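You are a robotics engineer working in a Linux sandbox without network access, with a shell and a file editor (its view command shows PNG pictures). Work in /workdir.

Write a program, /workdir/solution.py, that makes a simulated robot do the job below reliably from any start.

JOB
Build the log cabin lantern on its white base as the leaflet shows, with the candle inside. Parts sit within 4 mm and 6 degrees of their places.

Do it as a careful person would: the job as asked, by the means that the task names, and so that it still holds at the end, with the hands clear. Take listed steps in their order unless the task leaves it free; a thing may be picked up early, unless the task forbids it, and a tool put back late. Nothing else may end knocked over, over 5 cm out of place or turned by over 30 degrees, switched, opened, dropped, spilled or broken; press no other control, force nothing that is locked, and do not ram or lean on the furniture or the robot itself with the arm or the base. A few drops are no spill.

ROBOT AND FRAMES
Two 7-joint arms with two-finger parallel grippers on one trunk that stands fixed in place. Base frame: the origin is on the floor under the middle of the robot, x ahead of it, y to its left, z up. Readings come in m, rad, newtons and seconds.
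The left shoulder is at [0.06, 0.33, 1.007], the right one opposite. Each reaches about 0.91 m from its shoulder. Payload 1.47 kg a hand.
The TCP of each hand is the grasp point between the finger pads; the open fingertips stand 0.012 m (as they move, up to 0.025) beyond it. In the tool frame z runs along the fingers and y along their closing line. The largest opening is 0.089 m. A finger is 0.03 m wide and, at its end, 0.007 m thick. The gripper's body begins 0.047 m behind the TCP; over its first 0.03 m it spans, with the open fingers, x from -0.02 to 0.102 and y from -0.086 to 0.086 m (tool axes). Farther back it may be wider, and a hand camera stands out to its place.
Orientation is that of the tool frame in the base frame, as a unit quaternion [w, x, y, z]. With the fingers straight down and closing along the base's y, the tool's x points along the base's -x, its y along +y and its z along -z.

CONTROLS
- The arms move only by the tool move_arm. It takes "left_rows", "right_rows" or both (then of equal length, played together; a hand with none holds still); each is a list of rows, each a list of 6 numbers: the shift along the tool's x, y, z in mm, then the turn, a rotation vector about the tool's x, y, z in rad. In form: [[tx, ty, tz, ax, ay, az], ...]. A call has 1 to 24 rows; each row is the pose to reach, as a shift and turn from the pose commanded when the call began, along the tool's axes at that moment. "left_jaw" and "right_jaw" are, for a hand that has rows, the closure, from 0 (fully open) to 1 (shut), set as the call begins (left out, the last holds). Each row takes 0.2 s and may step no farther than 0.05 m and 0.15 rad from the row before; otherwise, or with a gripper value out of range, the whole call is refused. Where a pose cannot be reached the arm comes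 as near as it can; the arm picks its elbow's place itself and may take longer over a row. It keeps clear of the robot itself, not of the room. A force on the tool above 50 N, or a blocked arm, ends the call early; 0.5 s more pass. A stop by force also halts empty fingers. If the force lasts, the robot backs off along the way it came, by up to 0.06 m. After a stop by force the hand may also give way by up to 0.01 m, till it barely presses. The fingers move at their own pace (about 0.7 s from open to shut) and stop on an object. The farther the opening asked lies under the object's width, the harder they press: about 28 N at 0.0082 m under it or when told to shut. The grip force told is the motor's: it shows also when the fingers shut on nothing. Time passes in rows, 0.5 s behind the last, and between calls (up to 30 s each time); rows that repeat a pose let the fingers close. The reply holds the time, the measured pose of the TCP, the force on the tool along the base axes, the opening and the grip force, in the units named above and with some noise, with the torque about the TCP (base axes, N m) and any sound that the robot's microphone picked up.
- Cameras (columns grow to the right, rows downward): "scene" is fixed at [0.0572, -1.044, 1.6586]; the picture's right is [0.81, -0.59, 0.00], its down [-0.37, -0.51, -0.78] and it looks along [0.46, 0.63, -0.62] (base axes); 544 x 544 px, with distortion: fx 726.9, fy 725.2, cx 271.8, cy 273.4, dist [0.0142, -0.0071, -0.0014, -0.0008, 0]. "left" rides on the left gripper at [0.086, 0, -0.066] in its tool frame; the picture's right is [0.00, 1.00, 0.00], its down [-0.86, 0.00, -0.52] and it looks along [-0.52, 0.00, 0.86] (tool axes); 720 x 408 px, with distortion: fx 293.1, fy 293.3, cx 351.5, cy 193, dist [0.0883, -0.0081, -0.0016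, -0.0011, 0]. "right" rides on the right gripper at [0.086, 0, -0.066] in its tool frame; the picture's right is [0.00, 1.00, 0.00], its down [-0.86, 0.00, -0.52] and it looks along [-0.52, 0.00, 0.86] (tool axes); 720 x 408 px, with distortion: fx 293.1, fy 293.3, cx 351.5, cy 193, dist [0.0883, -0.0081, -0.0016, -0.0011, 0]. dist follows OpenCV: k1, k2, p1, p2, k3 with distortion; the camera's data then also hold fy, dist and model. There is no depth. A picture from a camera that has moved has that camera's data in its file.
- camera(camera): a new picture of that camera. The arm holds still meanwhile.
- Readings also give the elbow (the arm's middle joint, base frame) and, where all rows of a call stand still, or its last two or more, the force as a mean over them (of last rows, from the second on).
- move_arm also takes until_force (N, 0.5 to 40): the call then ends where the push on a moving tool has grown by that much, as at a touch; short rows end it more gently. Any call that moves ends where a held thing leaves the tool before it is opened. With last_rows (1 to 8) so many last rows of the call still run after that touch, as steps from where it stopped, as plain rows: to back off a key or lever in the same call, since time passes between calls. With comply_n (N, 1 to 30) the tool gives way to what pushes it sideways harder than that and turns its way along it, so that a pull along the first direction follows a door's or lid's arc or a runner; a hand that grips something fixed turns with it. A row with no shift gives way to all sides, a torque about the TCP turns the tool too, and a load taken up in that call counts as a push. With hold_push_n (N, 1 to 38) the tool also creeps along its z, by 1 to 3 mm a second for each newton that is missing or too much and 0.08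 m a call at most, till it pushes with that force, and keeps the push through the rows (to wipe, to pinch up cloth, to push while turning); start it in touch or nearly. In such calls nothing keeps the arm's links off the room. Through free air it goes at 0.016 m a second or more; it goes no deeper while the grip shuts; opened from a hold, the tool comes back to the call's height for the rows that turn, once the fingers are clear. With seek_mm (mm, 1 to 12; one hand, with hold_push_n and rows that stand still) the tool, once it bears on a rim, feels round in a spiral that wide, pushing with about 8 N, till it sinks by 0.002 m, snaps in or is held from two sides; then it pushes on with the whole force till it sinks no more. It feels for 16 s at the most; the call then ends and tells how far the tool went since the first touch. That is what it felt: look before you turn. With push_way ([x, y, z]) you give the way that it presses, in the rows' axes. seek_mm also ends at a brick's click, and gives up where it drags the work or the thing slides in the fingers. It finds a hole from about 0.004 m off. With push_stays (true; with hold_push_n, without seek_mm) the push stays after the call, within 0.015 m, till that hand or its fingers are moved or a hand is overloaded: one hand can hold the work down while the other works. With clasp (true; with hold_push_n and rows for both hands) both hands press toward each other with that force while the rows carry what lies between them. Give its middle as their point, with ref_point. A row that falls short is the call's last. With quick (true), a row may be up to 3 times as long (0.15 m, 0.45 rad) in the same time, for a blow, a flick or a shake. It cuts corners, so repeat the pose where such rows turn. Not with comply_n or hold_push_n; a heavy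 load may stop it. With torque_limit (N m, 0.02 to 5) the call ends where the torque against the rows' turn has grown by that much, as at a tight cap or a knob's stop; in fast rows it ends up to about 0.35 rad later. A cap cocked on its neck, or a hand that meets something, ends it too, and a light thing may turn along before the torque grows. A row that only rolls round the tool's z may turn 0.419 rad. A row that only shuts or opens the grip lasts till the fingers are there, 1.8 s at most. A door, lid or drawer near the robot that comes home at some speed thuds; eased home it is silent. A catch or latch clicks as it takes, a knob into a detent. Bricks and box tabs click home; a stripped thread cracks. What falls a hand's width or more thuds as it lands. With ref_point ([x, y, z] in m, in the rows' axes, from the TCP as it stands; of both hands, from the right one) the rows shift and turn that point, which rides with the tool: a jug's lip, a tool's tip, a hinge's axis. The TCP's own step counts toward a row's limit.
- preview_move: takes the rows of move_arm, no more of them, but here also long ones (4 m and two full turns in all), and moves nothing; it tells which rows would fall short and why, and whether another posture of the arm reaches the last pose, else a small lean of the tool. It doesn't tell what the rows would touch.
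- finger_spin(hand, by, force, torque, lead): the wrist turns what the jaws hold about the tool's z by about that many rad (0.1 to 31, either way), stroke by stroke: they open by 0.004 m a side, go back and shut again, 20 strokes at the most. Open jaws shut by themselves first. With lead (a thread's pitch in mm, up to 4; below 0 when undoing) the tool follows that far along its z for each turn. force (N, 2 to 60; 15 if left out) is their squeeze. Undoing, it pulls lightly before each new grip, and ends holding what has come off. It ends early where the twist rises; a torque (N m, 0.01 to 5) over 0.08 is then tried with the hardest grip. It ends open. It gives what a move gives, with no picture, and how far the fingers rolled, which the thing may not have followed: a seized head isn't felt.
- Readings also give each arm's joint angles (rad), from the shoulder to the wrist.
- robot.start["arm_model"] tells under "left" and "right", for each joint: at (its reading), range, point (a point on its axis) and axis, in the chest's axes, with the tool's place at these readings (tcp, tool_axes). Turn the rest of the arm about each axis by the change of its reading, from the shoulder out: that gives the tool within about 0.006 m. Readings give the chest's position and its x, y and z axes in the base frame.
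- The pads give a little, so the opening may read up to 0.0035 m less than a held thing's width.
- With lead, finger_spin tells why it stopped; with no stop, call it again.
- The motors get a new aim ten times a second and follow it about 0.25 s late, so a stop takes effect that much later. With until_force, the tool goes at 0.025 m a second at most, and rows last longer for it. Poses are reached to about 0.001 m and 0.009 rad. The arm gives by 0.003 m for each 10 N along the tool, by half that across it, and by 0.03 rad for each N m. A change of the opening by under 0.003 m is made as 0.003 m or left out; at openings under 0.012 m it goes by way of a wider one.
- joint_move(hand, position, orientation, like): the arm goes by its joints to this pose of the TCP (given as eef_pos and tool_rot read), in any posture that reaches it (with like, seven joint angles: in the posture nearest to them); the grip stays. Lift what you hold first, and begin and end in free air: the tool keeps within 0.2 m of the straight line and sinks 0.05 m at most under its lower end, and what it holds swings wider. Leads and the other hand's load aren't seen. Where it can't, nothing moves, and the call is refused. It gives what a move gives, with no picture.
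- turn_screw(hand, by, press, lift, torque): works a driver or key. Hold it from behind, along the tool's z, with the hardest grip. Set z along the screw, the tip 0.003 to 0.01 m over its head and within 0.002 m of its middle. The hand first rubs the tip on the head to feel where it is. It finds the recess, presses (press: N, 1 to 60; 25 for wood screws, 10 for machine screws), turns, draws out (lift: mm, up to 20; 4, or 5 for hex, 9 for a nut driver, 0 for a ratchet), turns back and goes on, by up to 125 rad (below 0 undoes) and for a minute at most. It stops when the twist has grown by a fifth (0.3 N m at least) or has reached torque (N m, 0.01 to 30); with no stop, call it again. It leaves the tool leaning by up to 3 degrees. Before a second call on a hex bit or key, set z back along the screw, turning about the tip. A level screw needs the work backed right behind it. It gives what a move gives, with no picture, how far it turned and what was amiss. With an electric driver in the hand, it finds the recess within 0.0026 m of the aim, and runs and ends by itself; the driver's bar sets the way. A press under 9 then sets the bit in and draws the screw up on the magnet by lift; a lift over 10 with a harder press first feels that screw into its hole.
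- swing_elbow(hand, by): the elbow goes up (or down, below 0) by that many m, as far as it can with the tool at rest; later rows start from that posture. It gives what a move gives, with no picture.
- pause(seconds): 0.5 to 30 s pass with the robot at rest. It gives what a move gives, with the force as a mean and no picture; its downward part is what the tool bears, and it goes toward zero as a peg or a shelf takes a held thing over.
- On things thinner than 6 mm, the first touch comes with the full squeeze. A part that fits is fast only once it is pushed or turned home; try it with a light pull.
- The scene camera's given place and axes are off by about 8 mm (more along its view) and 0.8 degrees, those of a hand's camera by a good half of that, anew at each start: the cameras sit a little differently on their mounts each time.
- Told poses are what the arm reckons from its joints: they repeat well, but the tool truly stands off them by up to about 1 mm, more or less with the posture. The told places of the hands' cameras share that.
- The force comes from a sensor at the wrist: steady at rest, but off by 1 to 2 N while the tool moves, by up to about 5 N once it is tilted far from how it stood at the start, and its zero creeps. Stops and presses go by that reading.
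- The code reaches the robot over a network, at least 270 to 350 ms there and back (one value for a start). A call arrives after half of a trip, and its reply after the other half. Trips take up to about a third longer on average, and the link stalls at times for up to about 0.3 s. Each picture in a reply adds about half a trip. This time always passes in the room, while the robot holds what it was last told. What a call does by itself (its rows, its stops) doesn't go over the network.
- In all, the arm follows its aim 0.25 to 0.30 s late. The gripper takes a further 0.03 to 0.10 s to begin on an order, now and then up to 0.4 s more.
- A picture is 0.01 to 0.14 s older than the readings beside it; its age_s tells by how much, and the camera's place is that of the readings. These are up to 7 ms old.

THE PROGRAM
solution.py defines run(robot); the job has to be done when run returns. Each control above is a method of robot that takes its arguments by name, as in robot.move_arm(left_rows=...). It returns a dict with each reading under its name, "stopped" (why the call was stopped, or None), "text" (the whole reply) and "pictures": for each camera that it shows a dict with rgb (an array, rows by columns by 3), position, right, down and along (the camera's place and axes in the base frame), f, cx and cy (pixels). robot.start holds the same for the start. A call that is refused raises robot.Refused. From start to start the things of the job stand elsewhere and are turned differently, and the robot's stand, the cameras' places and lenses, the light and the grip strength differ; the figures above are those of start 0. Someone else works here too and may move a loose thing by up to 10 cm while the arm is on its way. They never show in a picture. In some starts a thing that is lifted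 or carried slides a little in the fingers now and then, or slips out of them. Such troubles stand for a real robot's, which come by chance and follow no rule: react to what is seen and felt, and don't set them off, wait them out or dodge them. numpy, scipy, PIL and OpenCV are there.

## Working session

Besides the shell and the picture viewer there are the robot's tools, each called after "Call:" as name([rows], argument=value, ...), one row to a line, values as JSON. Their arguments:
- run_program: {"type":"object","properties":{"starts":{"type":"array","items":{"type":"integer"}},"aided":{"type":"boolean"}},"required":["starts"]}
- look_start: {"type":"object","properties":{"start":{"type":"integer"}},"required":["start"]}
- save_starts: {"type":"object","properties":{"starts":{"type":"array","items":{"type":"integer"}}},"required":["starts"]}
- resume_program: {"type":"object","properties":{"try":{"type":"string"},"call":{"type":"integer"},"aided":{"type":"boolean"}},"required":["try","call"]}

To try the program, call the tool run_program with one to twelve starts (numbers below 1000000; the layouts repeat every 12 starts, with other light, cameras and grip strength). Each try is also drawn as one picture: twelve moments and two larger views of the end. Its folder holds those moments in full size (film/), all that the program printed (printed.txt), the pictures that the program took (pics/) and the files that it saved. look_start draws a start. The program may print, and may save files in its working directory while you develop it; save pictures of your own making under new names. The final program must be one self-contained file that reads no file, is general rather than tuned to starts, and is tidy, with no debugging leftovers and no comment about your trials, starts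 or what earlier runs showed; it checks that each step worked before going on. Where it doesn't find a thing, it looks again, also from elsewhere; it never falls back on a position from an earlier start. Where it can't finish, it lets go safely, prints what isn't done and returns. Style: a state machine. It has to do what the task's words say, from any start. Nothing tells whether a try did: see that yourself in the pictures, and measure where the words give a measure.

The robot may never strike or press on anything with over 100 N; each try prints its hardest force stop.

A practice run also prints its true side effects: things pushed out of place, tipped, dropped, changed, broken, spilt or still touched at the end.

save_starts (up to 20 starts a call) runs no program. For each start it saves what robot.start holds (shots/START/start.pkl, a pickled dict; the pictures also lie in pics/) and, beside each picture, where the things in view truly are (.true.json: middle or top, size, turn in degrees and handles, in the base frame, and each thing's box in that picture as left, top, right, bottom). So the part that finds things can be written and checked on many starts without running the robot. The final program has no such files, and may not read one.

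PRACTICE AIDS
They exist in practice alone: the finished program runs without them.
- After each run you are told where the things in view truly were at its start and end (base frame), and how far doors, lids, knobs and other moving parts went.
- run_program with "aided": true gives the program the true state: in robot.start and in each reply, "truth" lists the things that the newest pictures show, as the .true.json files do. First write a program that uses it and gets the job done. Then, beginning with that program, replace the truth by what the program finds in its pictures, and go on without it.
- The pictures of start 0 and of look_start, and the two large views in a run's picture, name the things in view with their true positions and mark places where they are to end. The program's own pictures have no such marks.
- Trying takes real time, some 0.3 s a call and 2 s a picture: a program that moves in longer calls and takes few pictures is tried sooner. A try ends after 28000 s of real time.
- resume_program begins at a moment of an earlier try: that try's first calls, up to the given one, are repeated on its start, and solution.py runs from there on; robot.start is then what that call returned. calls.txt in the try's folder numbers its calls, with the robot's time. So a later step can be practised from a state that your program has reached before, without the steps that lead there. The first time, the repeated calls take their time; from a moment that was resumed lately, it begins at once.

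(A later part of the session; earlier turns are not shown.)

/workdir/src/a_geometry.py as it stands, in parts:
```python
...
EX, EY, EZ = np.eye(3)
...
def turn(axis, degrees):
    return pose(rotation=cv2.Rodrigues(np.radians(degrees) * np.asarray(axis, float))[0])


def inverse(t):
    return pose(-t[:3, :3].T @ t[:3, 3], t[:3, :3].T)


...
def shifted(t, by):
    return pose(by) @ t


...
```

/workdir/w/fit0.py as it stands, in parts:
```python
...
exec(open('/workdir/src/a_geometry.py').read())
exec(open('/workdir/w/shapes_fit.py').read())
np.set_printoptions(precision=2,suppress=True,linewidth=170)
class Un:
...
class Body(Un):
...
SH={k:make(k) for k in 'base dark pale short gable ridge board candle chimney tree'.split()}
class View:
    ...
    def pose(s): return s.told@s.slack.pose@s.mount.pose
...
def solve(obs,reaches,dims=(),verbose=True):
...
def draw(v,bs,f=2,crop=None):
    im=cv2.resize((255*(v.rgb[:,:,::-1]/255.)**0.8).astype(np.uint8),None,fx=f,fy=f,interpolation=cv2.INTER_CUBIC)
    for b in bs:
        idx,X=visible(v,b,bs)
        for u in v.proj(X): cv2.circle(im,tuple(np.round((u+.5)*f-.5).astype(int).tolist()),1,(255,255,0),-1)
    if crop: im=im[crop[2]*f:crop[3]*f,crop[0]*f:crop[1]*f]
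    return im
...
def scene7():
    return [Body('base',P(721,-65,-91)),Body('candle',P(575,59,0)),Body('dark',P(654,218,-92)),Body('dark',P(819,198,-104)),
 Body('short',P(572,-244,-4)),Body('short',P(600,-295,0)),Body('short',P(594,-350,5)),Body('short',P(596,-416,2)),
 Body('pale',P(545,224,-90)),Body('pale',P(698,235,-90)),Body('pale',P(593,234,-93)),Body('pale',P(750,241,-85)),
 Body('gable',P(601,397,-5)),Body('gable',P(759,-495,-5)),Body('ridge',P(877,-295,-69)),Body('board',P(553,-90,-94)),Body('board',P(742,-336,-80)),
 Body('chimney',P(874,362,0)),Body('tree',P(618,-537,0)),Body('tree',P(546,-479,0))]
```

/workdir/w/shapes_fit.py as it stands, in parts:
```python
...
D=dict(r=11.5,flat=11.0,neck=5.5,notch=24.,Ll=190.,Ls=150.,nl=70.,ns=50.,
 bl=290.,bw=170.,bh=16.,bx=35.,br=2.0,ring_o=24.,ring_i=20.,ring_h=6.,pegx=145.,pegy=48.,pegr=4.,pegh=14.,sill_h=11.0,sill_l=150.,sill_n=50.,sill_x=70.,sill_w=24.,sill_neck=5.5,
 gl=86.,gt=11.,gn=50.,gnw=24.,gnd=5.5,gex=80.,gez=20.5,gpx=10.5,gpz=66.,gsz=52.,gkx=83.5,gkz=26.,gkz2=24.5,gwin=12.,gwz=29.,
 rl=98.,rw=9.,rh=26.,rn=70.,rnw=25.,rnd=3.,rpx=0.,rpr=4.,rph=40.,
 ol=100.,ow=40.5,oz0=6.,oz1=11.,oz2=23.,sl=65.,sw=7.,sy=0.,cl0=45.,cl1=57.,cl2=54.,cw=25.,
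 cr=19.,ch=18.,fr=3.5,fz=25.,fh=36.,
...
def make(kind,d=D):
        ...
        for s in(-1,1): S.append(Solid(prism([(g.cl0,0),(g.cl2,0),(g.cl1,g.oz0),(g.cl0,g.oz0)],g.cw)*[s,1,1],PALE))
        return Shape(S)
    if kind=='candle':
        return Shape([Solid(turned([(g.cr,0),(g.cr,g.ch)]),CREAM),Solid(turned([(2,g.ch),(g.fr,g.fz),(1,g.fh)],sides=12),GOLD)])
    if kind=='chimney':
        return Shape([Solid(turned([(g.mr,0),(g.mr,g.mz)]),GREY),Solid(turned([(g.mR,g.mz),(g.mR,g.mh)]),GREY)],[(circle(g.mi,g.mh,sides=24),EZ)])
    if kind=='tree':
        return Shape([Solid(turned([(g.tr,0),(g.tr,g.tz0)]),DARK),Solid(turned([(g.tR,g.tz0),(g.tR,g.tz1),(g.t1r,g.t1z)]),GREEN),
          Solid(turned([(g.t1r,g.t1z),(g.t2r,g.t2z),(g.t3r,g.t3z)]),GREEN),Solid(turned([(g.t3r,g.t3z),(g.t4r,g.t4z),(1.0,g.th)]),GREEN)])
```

View /workdir/w/a.png

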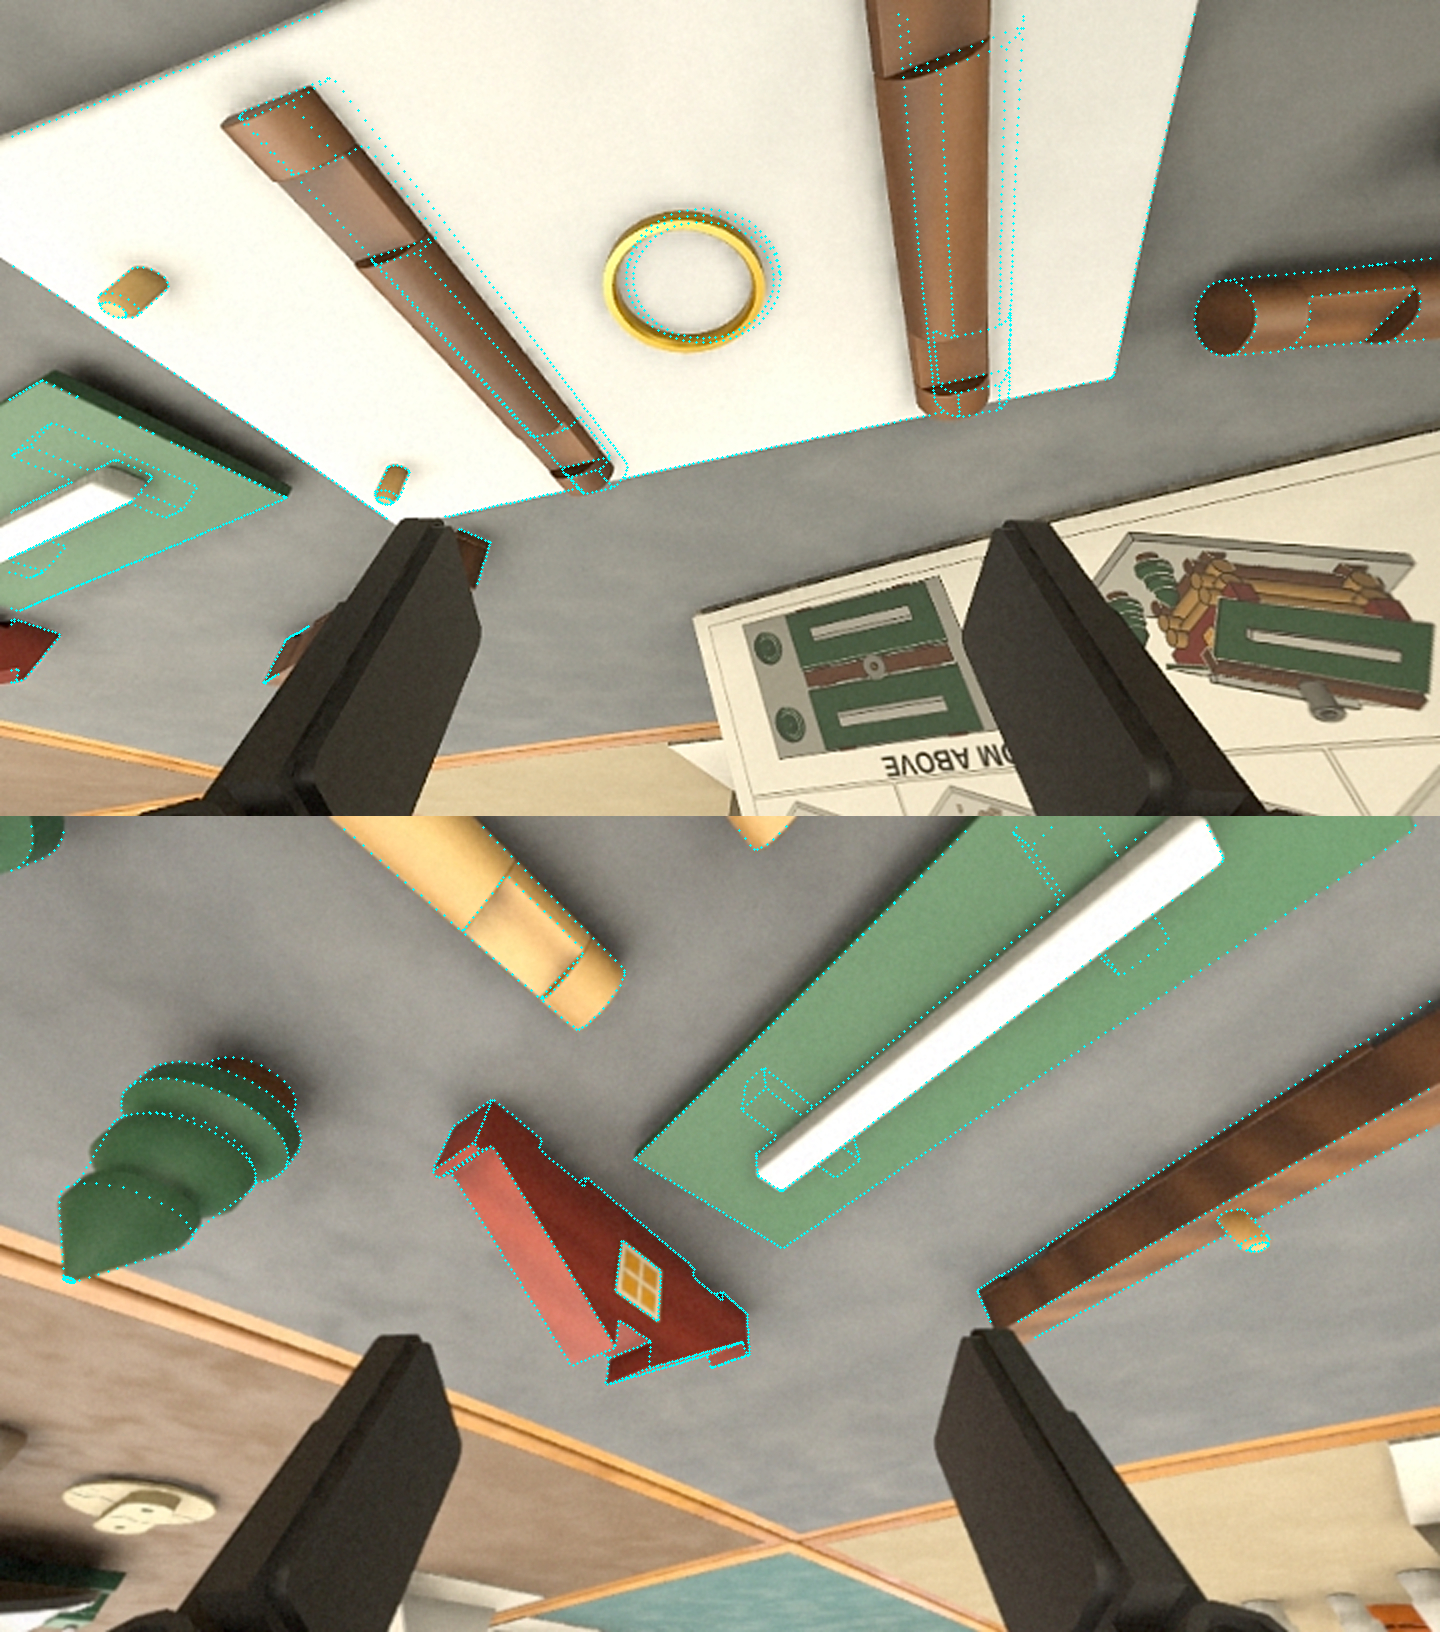

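```bash
cd /workdir; cat > w/t3.py <<'E'
exec(open('/workdir/w/fit0.py').read())
M={h:Un(np.eye(4),(4,4,4,.5,.5,.5)) for h in('left','right')}
m0,sl,D1,bp=pickle.load(open('w/cal7b.pkl','rb'))
D.update(D1); D.update(bx=25,pegx=140,sill_h=11,sill_neck=5.5,sill_w=24.4,ring_o=24,ring_i=20.3,ring_h=5,br=3,bl=290,bw=170,oz0=7,oz1=12.6,rnd=3.5,mz=35,mh=40,mi=6,cl0=48,cl1=58,cl2=56,
 t2z=38,t3z=50,t3r=11,t4z=58,t4r=14)
for k in SH: SH[k]=make(k)
for h in M: M[h].pose=m0[h]
V=[View(f,M['left' if 'left' in f else 'right'],(.5,.5,.5,.06,.06,.06)) for f in sl]
for v in V: v.slack.pose=sl[v.name]
B=scene7()
for b,p in zip(B,bp): b.pose=p
def Tt(yaw,tilt=0): return turn(EZ,yaw)@turn(EY,-tilt)@turn(EZ,180)@turn(EY,180)
extra=[]
def held(names,kind,i,grasp,tools):
    for n,T in zip(names,tools):
        v=View('runs/006_start7/pics/'+n,M['left' if 'left' in n else 'right'],(.5,.5,.5,.06,.06,.06)); v.dark[:]=False
        extra.append((v,[Body(kind,T@inverse(grasp)@B[i].pose,(2,2,2,1,1,1))]))
Pp=pose((450,-40,980)); rr=turn(EX,np.degrees(1.2))
g=pose((594,-350,765))@Tt(5); held(['014_right','019_left','023_left'],'short',6,g,[shifted(g,(0,0,120)),Pp@Tt(0),Pp@rr@Tt(0)])
g=pose((553,-90,776.5))@Tt(86); held(['043_right','048_left','052_left','056_left'],'board',15,g,[shifted(g,(0,0,118.5)),Pp@Tt(70),Pp@Tt(0),Pp@rr@Tt(0)])
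g=pose((759,-495,785))@Tt(-5,20); held(['076_right','081_left','084_left'],'gable',13,g,[shifted(g,(0,0,120)),Pp@Tt(0,20),Pp@rr@Tt(0,20)])
g=pose((618,-536,785))@Tt(0); held(['103_right','108_left','111_left'],'tree',18,g,[shifted(g,(0,0,120)),Pp@Tt(0),Pp@rr@Tt(0)])
g=pose((575,59,768))@Tt(-20); held(['129_left'],'candle',1,g,[shifted(g,(0,0,120))])
g=pose((873,362,772))@Tt(0,42); held(['154_left'],'chimney',17,g,[shifted(g,(0,0,120))])
solve(extra,[10,8,6,4,3,2])
d0=dict(D)
dims=[k for k in D if k not in('flat','br')]
solve([(v,B) for v in V]+extra,[4,3,3,2,2,2,1.5,1.5,1.5,1.5],dims)
print({k:round(D[k],2) for k in D})
pickle.dump(({h:M[h].pose for h in M},{v.name:v.slack.pose for v in V},D,[b.pose for b in B]),open('w/cal7c.pkl','wb'))
W={v.name[-20:].split('/')[-1][:3]:v for v in V}
X={v.name.split('/')[-1][:3]:(v,b) for v,b in extra}
def pad(ims,w=1500):
    out=[];row=[]
    for im in ims:
        if sum(r.shape[1] for r in row)+im.shape[1]>w: out.append(row); row=[]
        row.append(im)
    out.append(row); R=[]
    for row in out:
        h=max(r.shape[0] for r in row); o=np.zeros((h,w,3),np.uint8); x=0
        for r in row: o[:r.shape[0],x:x+r.shape[1]]=r; x+=r.shape[1]
        R.append(o)
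    return np.vstack(R)
cv2.imwrite('w/a.png',pad([draw(W['028'],B,3,(20,520,20,320)),draw(*X['056'],3,(70,570,10,220)),draw(W['058'],B,5,(290,410,180,325)),draw(W['021'],B,8,(245,305,225,300)),draw(*X['111'],4,(310,410,30,130))]))
E
time python3 w/t3.py
```

```text
reach 10 n 4526 med 2.31
reach 8 n 4505 med 1.096
reach 6 n 4490 med 0.642
reach 4 n 4488 med 0.444
reach 3 n 4487 med 0.362
reach 2 n 4521 med 0.319
reach 4 n 67882 med 1.099
reach 3 n 67672 med 0.352
reach 3 n 67935 med 0.233
reach 2 n 67884 med 0.2
reach 2 n 67920 med 0.189
reach 2 n 67909 med 0.186
reach 1.5 n 67893 med 0.179
reach 1.5 n 67949 med 0.177
reach 1.5 n 67951 med 0.175
reach 1.5 n 67921 med 0.174
{'r': 11.35, 'flat': 11.0, 'neck': 5.2, 'notch': 24.33, 'Ll': 189.7, 'Ls': 149.71, 'nl': 70.01, 'ns': 50.03, 'bl': 290.07, 'bw': 169.17, 'bh': 15.76, 'bx': 25.06, 'br': 3, 'ring_o': 23.12, 'ring_i': 20.64, 'ring_h': 4.77, 'pegx': 140.17, 'pegy': 48.05, 'pegr': 4.02, 'pegh': 13.79, 'sill_h': 10.28, 'sill_l': 149.97, 'sill_n': 50.12, 'sill_x': 70.1, 'sill_w': 24.23, 'sill_neck': 5.13, 'gl': 85.95, 'gt': 11.1, 'gn': 50.04, 'gnw': 24.51, 'gnd': 5.37, 'gex': 79.99, 'gez': 20.52, 'gpx': 9.58, 'gpz': 66.25, 'gsz': 54.61, 'gkx': 83.3, 'gkz': 26.43, 'gkz2': 24.8, 'gwin': 13.11, 'gwz': 30.39, 'rl': 97.7, 'rw': 8.97, 'rh': 25.27, 'rn': 70.04, 'rnw': 25.12, 'rnd': 0.58, 'rpx': -0.03, 'rpr': 4.03, 'rph': 39.8, 'ol': 99.84, 'ow': 40.05, 'oz0': 7.06, 'oz1': 12.64, 'oz2': 22.94, 'sl': 69.76, 'sw': 6.92, 'sy': 0.14, 'cl0': 48.76, 'cl1': 58.08, 'cl2': 54.96, 'cw': 25.48, 'cr': 19.08, 'ch': 17.73, 'fr': 4.54, 'fz': 23.85, 'fh': 35.84, 'mr': 12.1, 'mR': 14.56, 'mz': 30.02, 'mh': 36.09, 'mi': 6.67, 'tr': 12.98, 'tz0': 16.04, 'tR': 20.98, 'tz1': 24.97, 't1r': 13.72, 't1z': 31.9, 't2r': 17.14, 't2z': 36.35, 't3r': 12.39, 't3z':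 55.02, 't4r': 14.6, 't4z': 60.06, 'th': 82.18}
real	0m43.426s
user	0m50.050s
sys	0m0.365s
```

View /workdir/w/a.png

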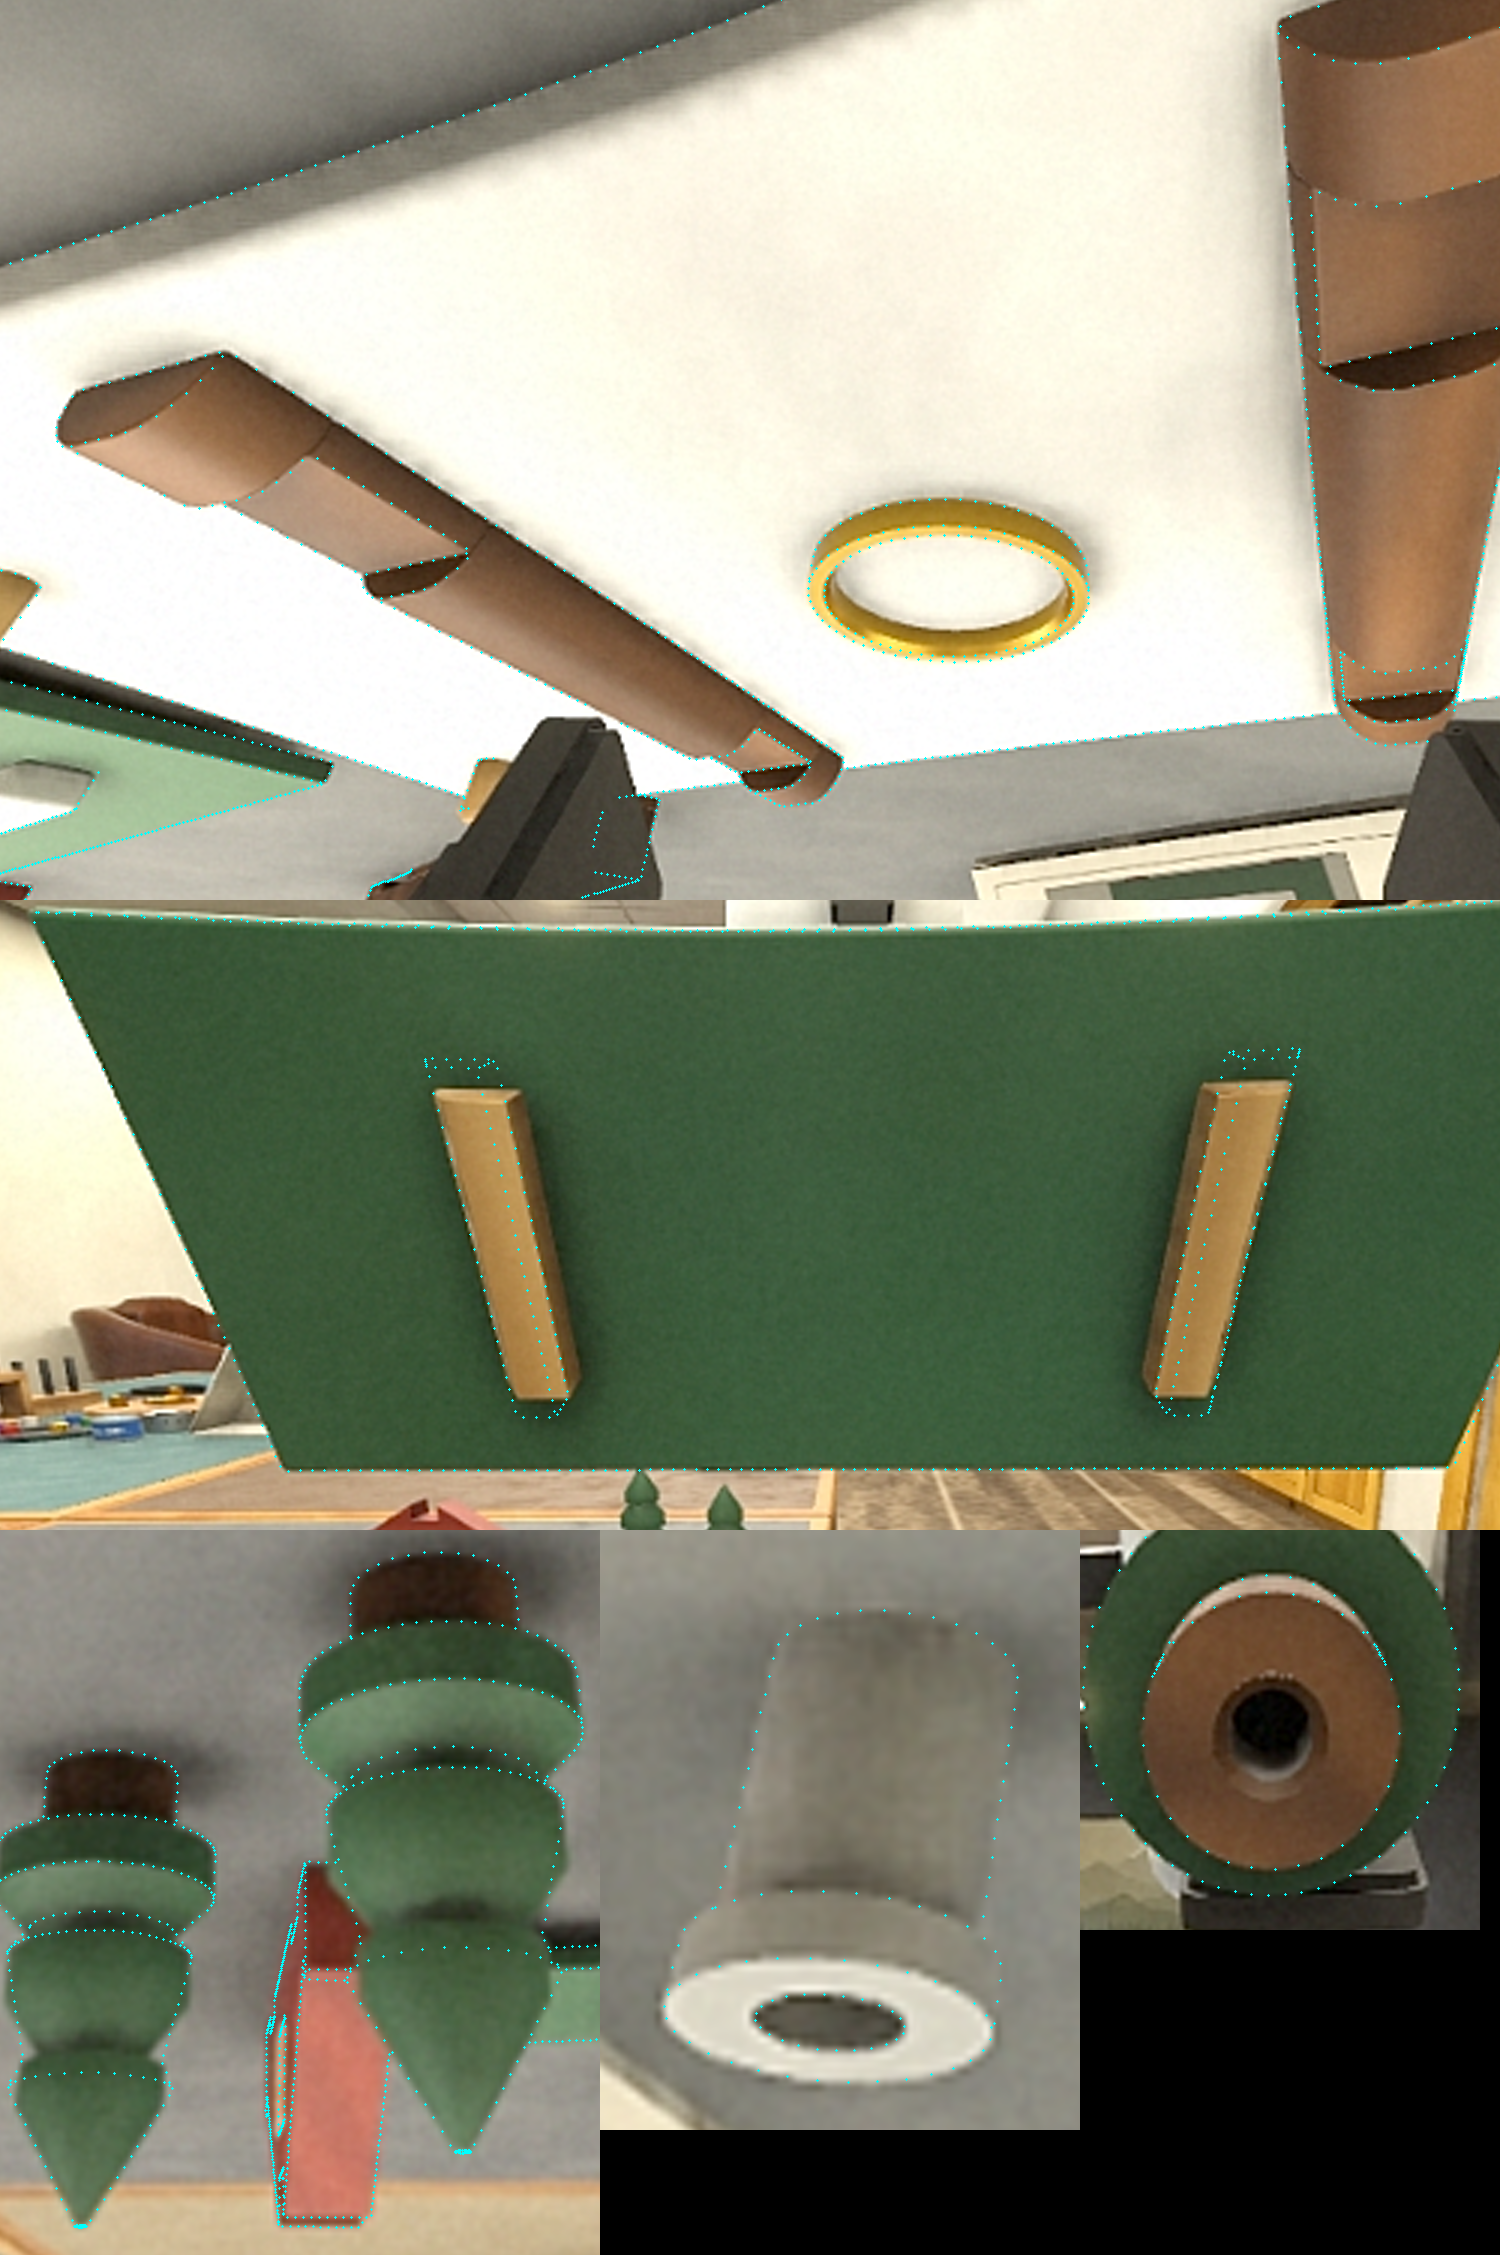

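```bash
cd /workdir; python3 - <<'E'
s=open('w/shapes_fit.py').read()
s=s.replace("(g.t2r,g.t2z),(g.t3r,g.t3z)]","(g.t2r,g.t2z),(g.t2r,g.t2y),(g.t3r,g.t3z)]").replace("(g.t4r,g.t4z),(1.0,g.th)","(g.t4r,g.t4z),(g.t4r,g.t4y),(1.2,g.th)").replace("th=84.","th=84.,t2y=43.,t4y=61.")
open('w/shapes_fit.py','w').write(s)
s=open('w/t3.py').read()
s=s.replace("cal7b","cal7c").replace("open('w/cal7c.pkl','wb')","open('w/cal7d.pkl','wb')")
i=s.index("D.update(bx=25"); j=s.index("for k in SH")
s=s[:i]+"D.update(rnd=3.2,cl0=46,cl1=58,cl2=56.5,cw=22,t2z=36,t2y=43,t3z=53,t3r=11,t4z=57,t4y=61,t4r=14,mR=14)\n"+s[j:]
s=s.replace("[4,3,3,2,2,2,1.5,1.5,1.5,1.5],dims","[2,2,1.5,1.5,1,1,1],[k for k in dims if k!='rnd']")
i=s.index("cv2.imwrite")
s=s[:i]+"""
def raw(v,f,c): return draw(v,[],f,c)
cv2.imwrite('w/a.png',pad([draw(W['028'],B,9,(615,680,185,255)),raw(W['021'],7,(40,180,60,140)),draw(*X['019'],9,(205,300,105,155)),draw(W['050'],B,6,(430,570,90,180)),raw(W['010'],7,(290,425,125,215)),draw(*X['056'],4,(200,280,60,190))]))
"""
open('w/t3.py','w').write(s)
E
python3 w/t3.py | tail -1
```

```text
{'r': 11.36, 'flat': 11.0, 'neck': 5.21, 'notch': 24.33, 'Ll': 189.72, 'Ls': 149.73, 'nl': 70.02, 'ns': 50.03, 'bl': 290.19, 'bw': 169.18, 'bh': 16.02, 'bx': 25.03, 'br': 3, 'ring_o': 23.12, 'ring_i': 20.63, 'ring_h': 4.75, 'pegx': 140.19, 'pegy': 48.07, 'pegr': 4.01, 'pegh': 13.77, 'sill_h': 10.27, 'sill_l': 149.98, 'sill_n': 50.13, 'sill_x': 70.1, 'sill_w': 24.2, 'sill_neck': 5.13, 'gl': 85.94, 'gt': 11.1, 'gn': 50.04, 'gnw': 24.51, 'gnd': 5.4, 'gex': 79.97, 'gez': 20.51, 'gpx': 9.58, 'gpz': 66.29, 'gsz': 54.63, 'gkx': 83.3, 'gkz': 26.45, 'gkz2': 24.85, 'gwin': 13.12, 'gwz': 30.41, 'rl': 97.68, 'rw': 9.0, 'rh': 25.28, 'rn': 70.1, 'rnw': 25.01, 'rnd': 3.2, 'rpx': -0.02, 'rpr': 4.02, 'rph': 39.75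, 'ol': 99.82, 'ow': 40.05, 'oz0': 7.14, 'oz1': 12.72, 'oz2': 23.05, 'sl': 69.74, 'sw': 6.93, 'sy': 0.12, 'cl0': 46.08, 'cl1': 57.21, 'cl2': 56.89, 'cw': 21.82, 'cr': 19.07, 'ch': 17.87, 'fr': 4.53, 'fz': 23.88, 'fh': 36.0, 'mr': 12.08, 'mR': 14.57, 'mz': 30.04, 'mh': 36.12, 'mi': 6.97, 'tr': 12.95, 'tz0': 16.05, 'tR': 20.95, 'tz1': 24.99, 't1r': 13.92, 't1z': 31.96, 't2r': 17.01, 't2z': 36.21, 't3r': 10.92, 't3z': 53.08, 't4r': 12.96, 't4z': 56.09, 'th': 81.75, 't2y': 44.79, 't4y': 62.98}
```

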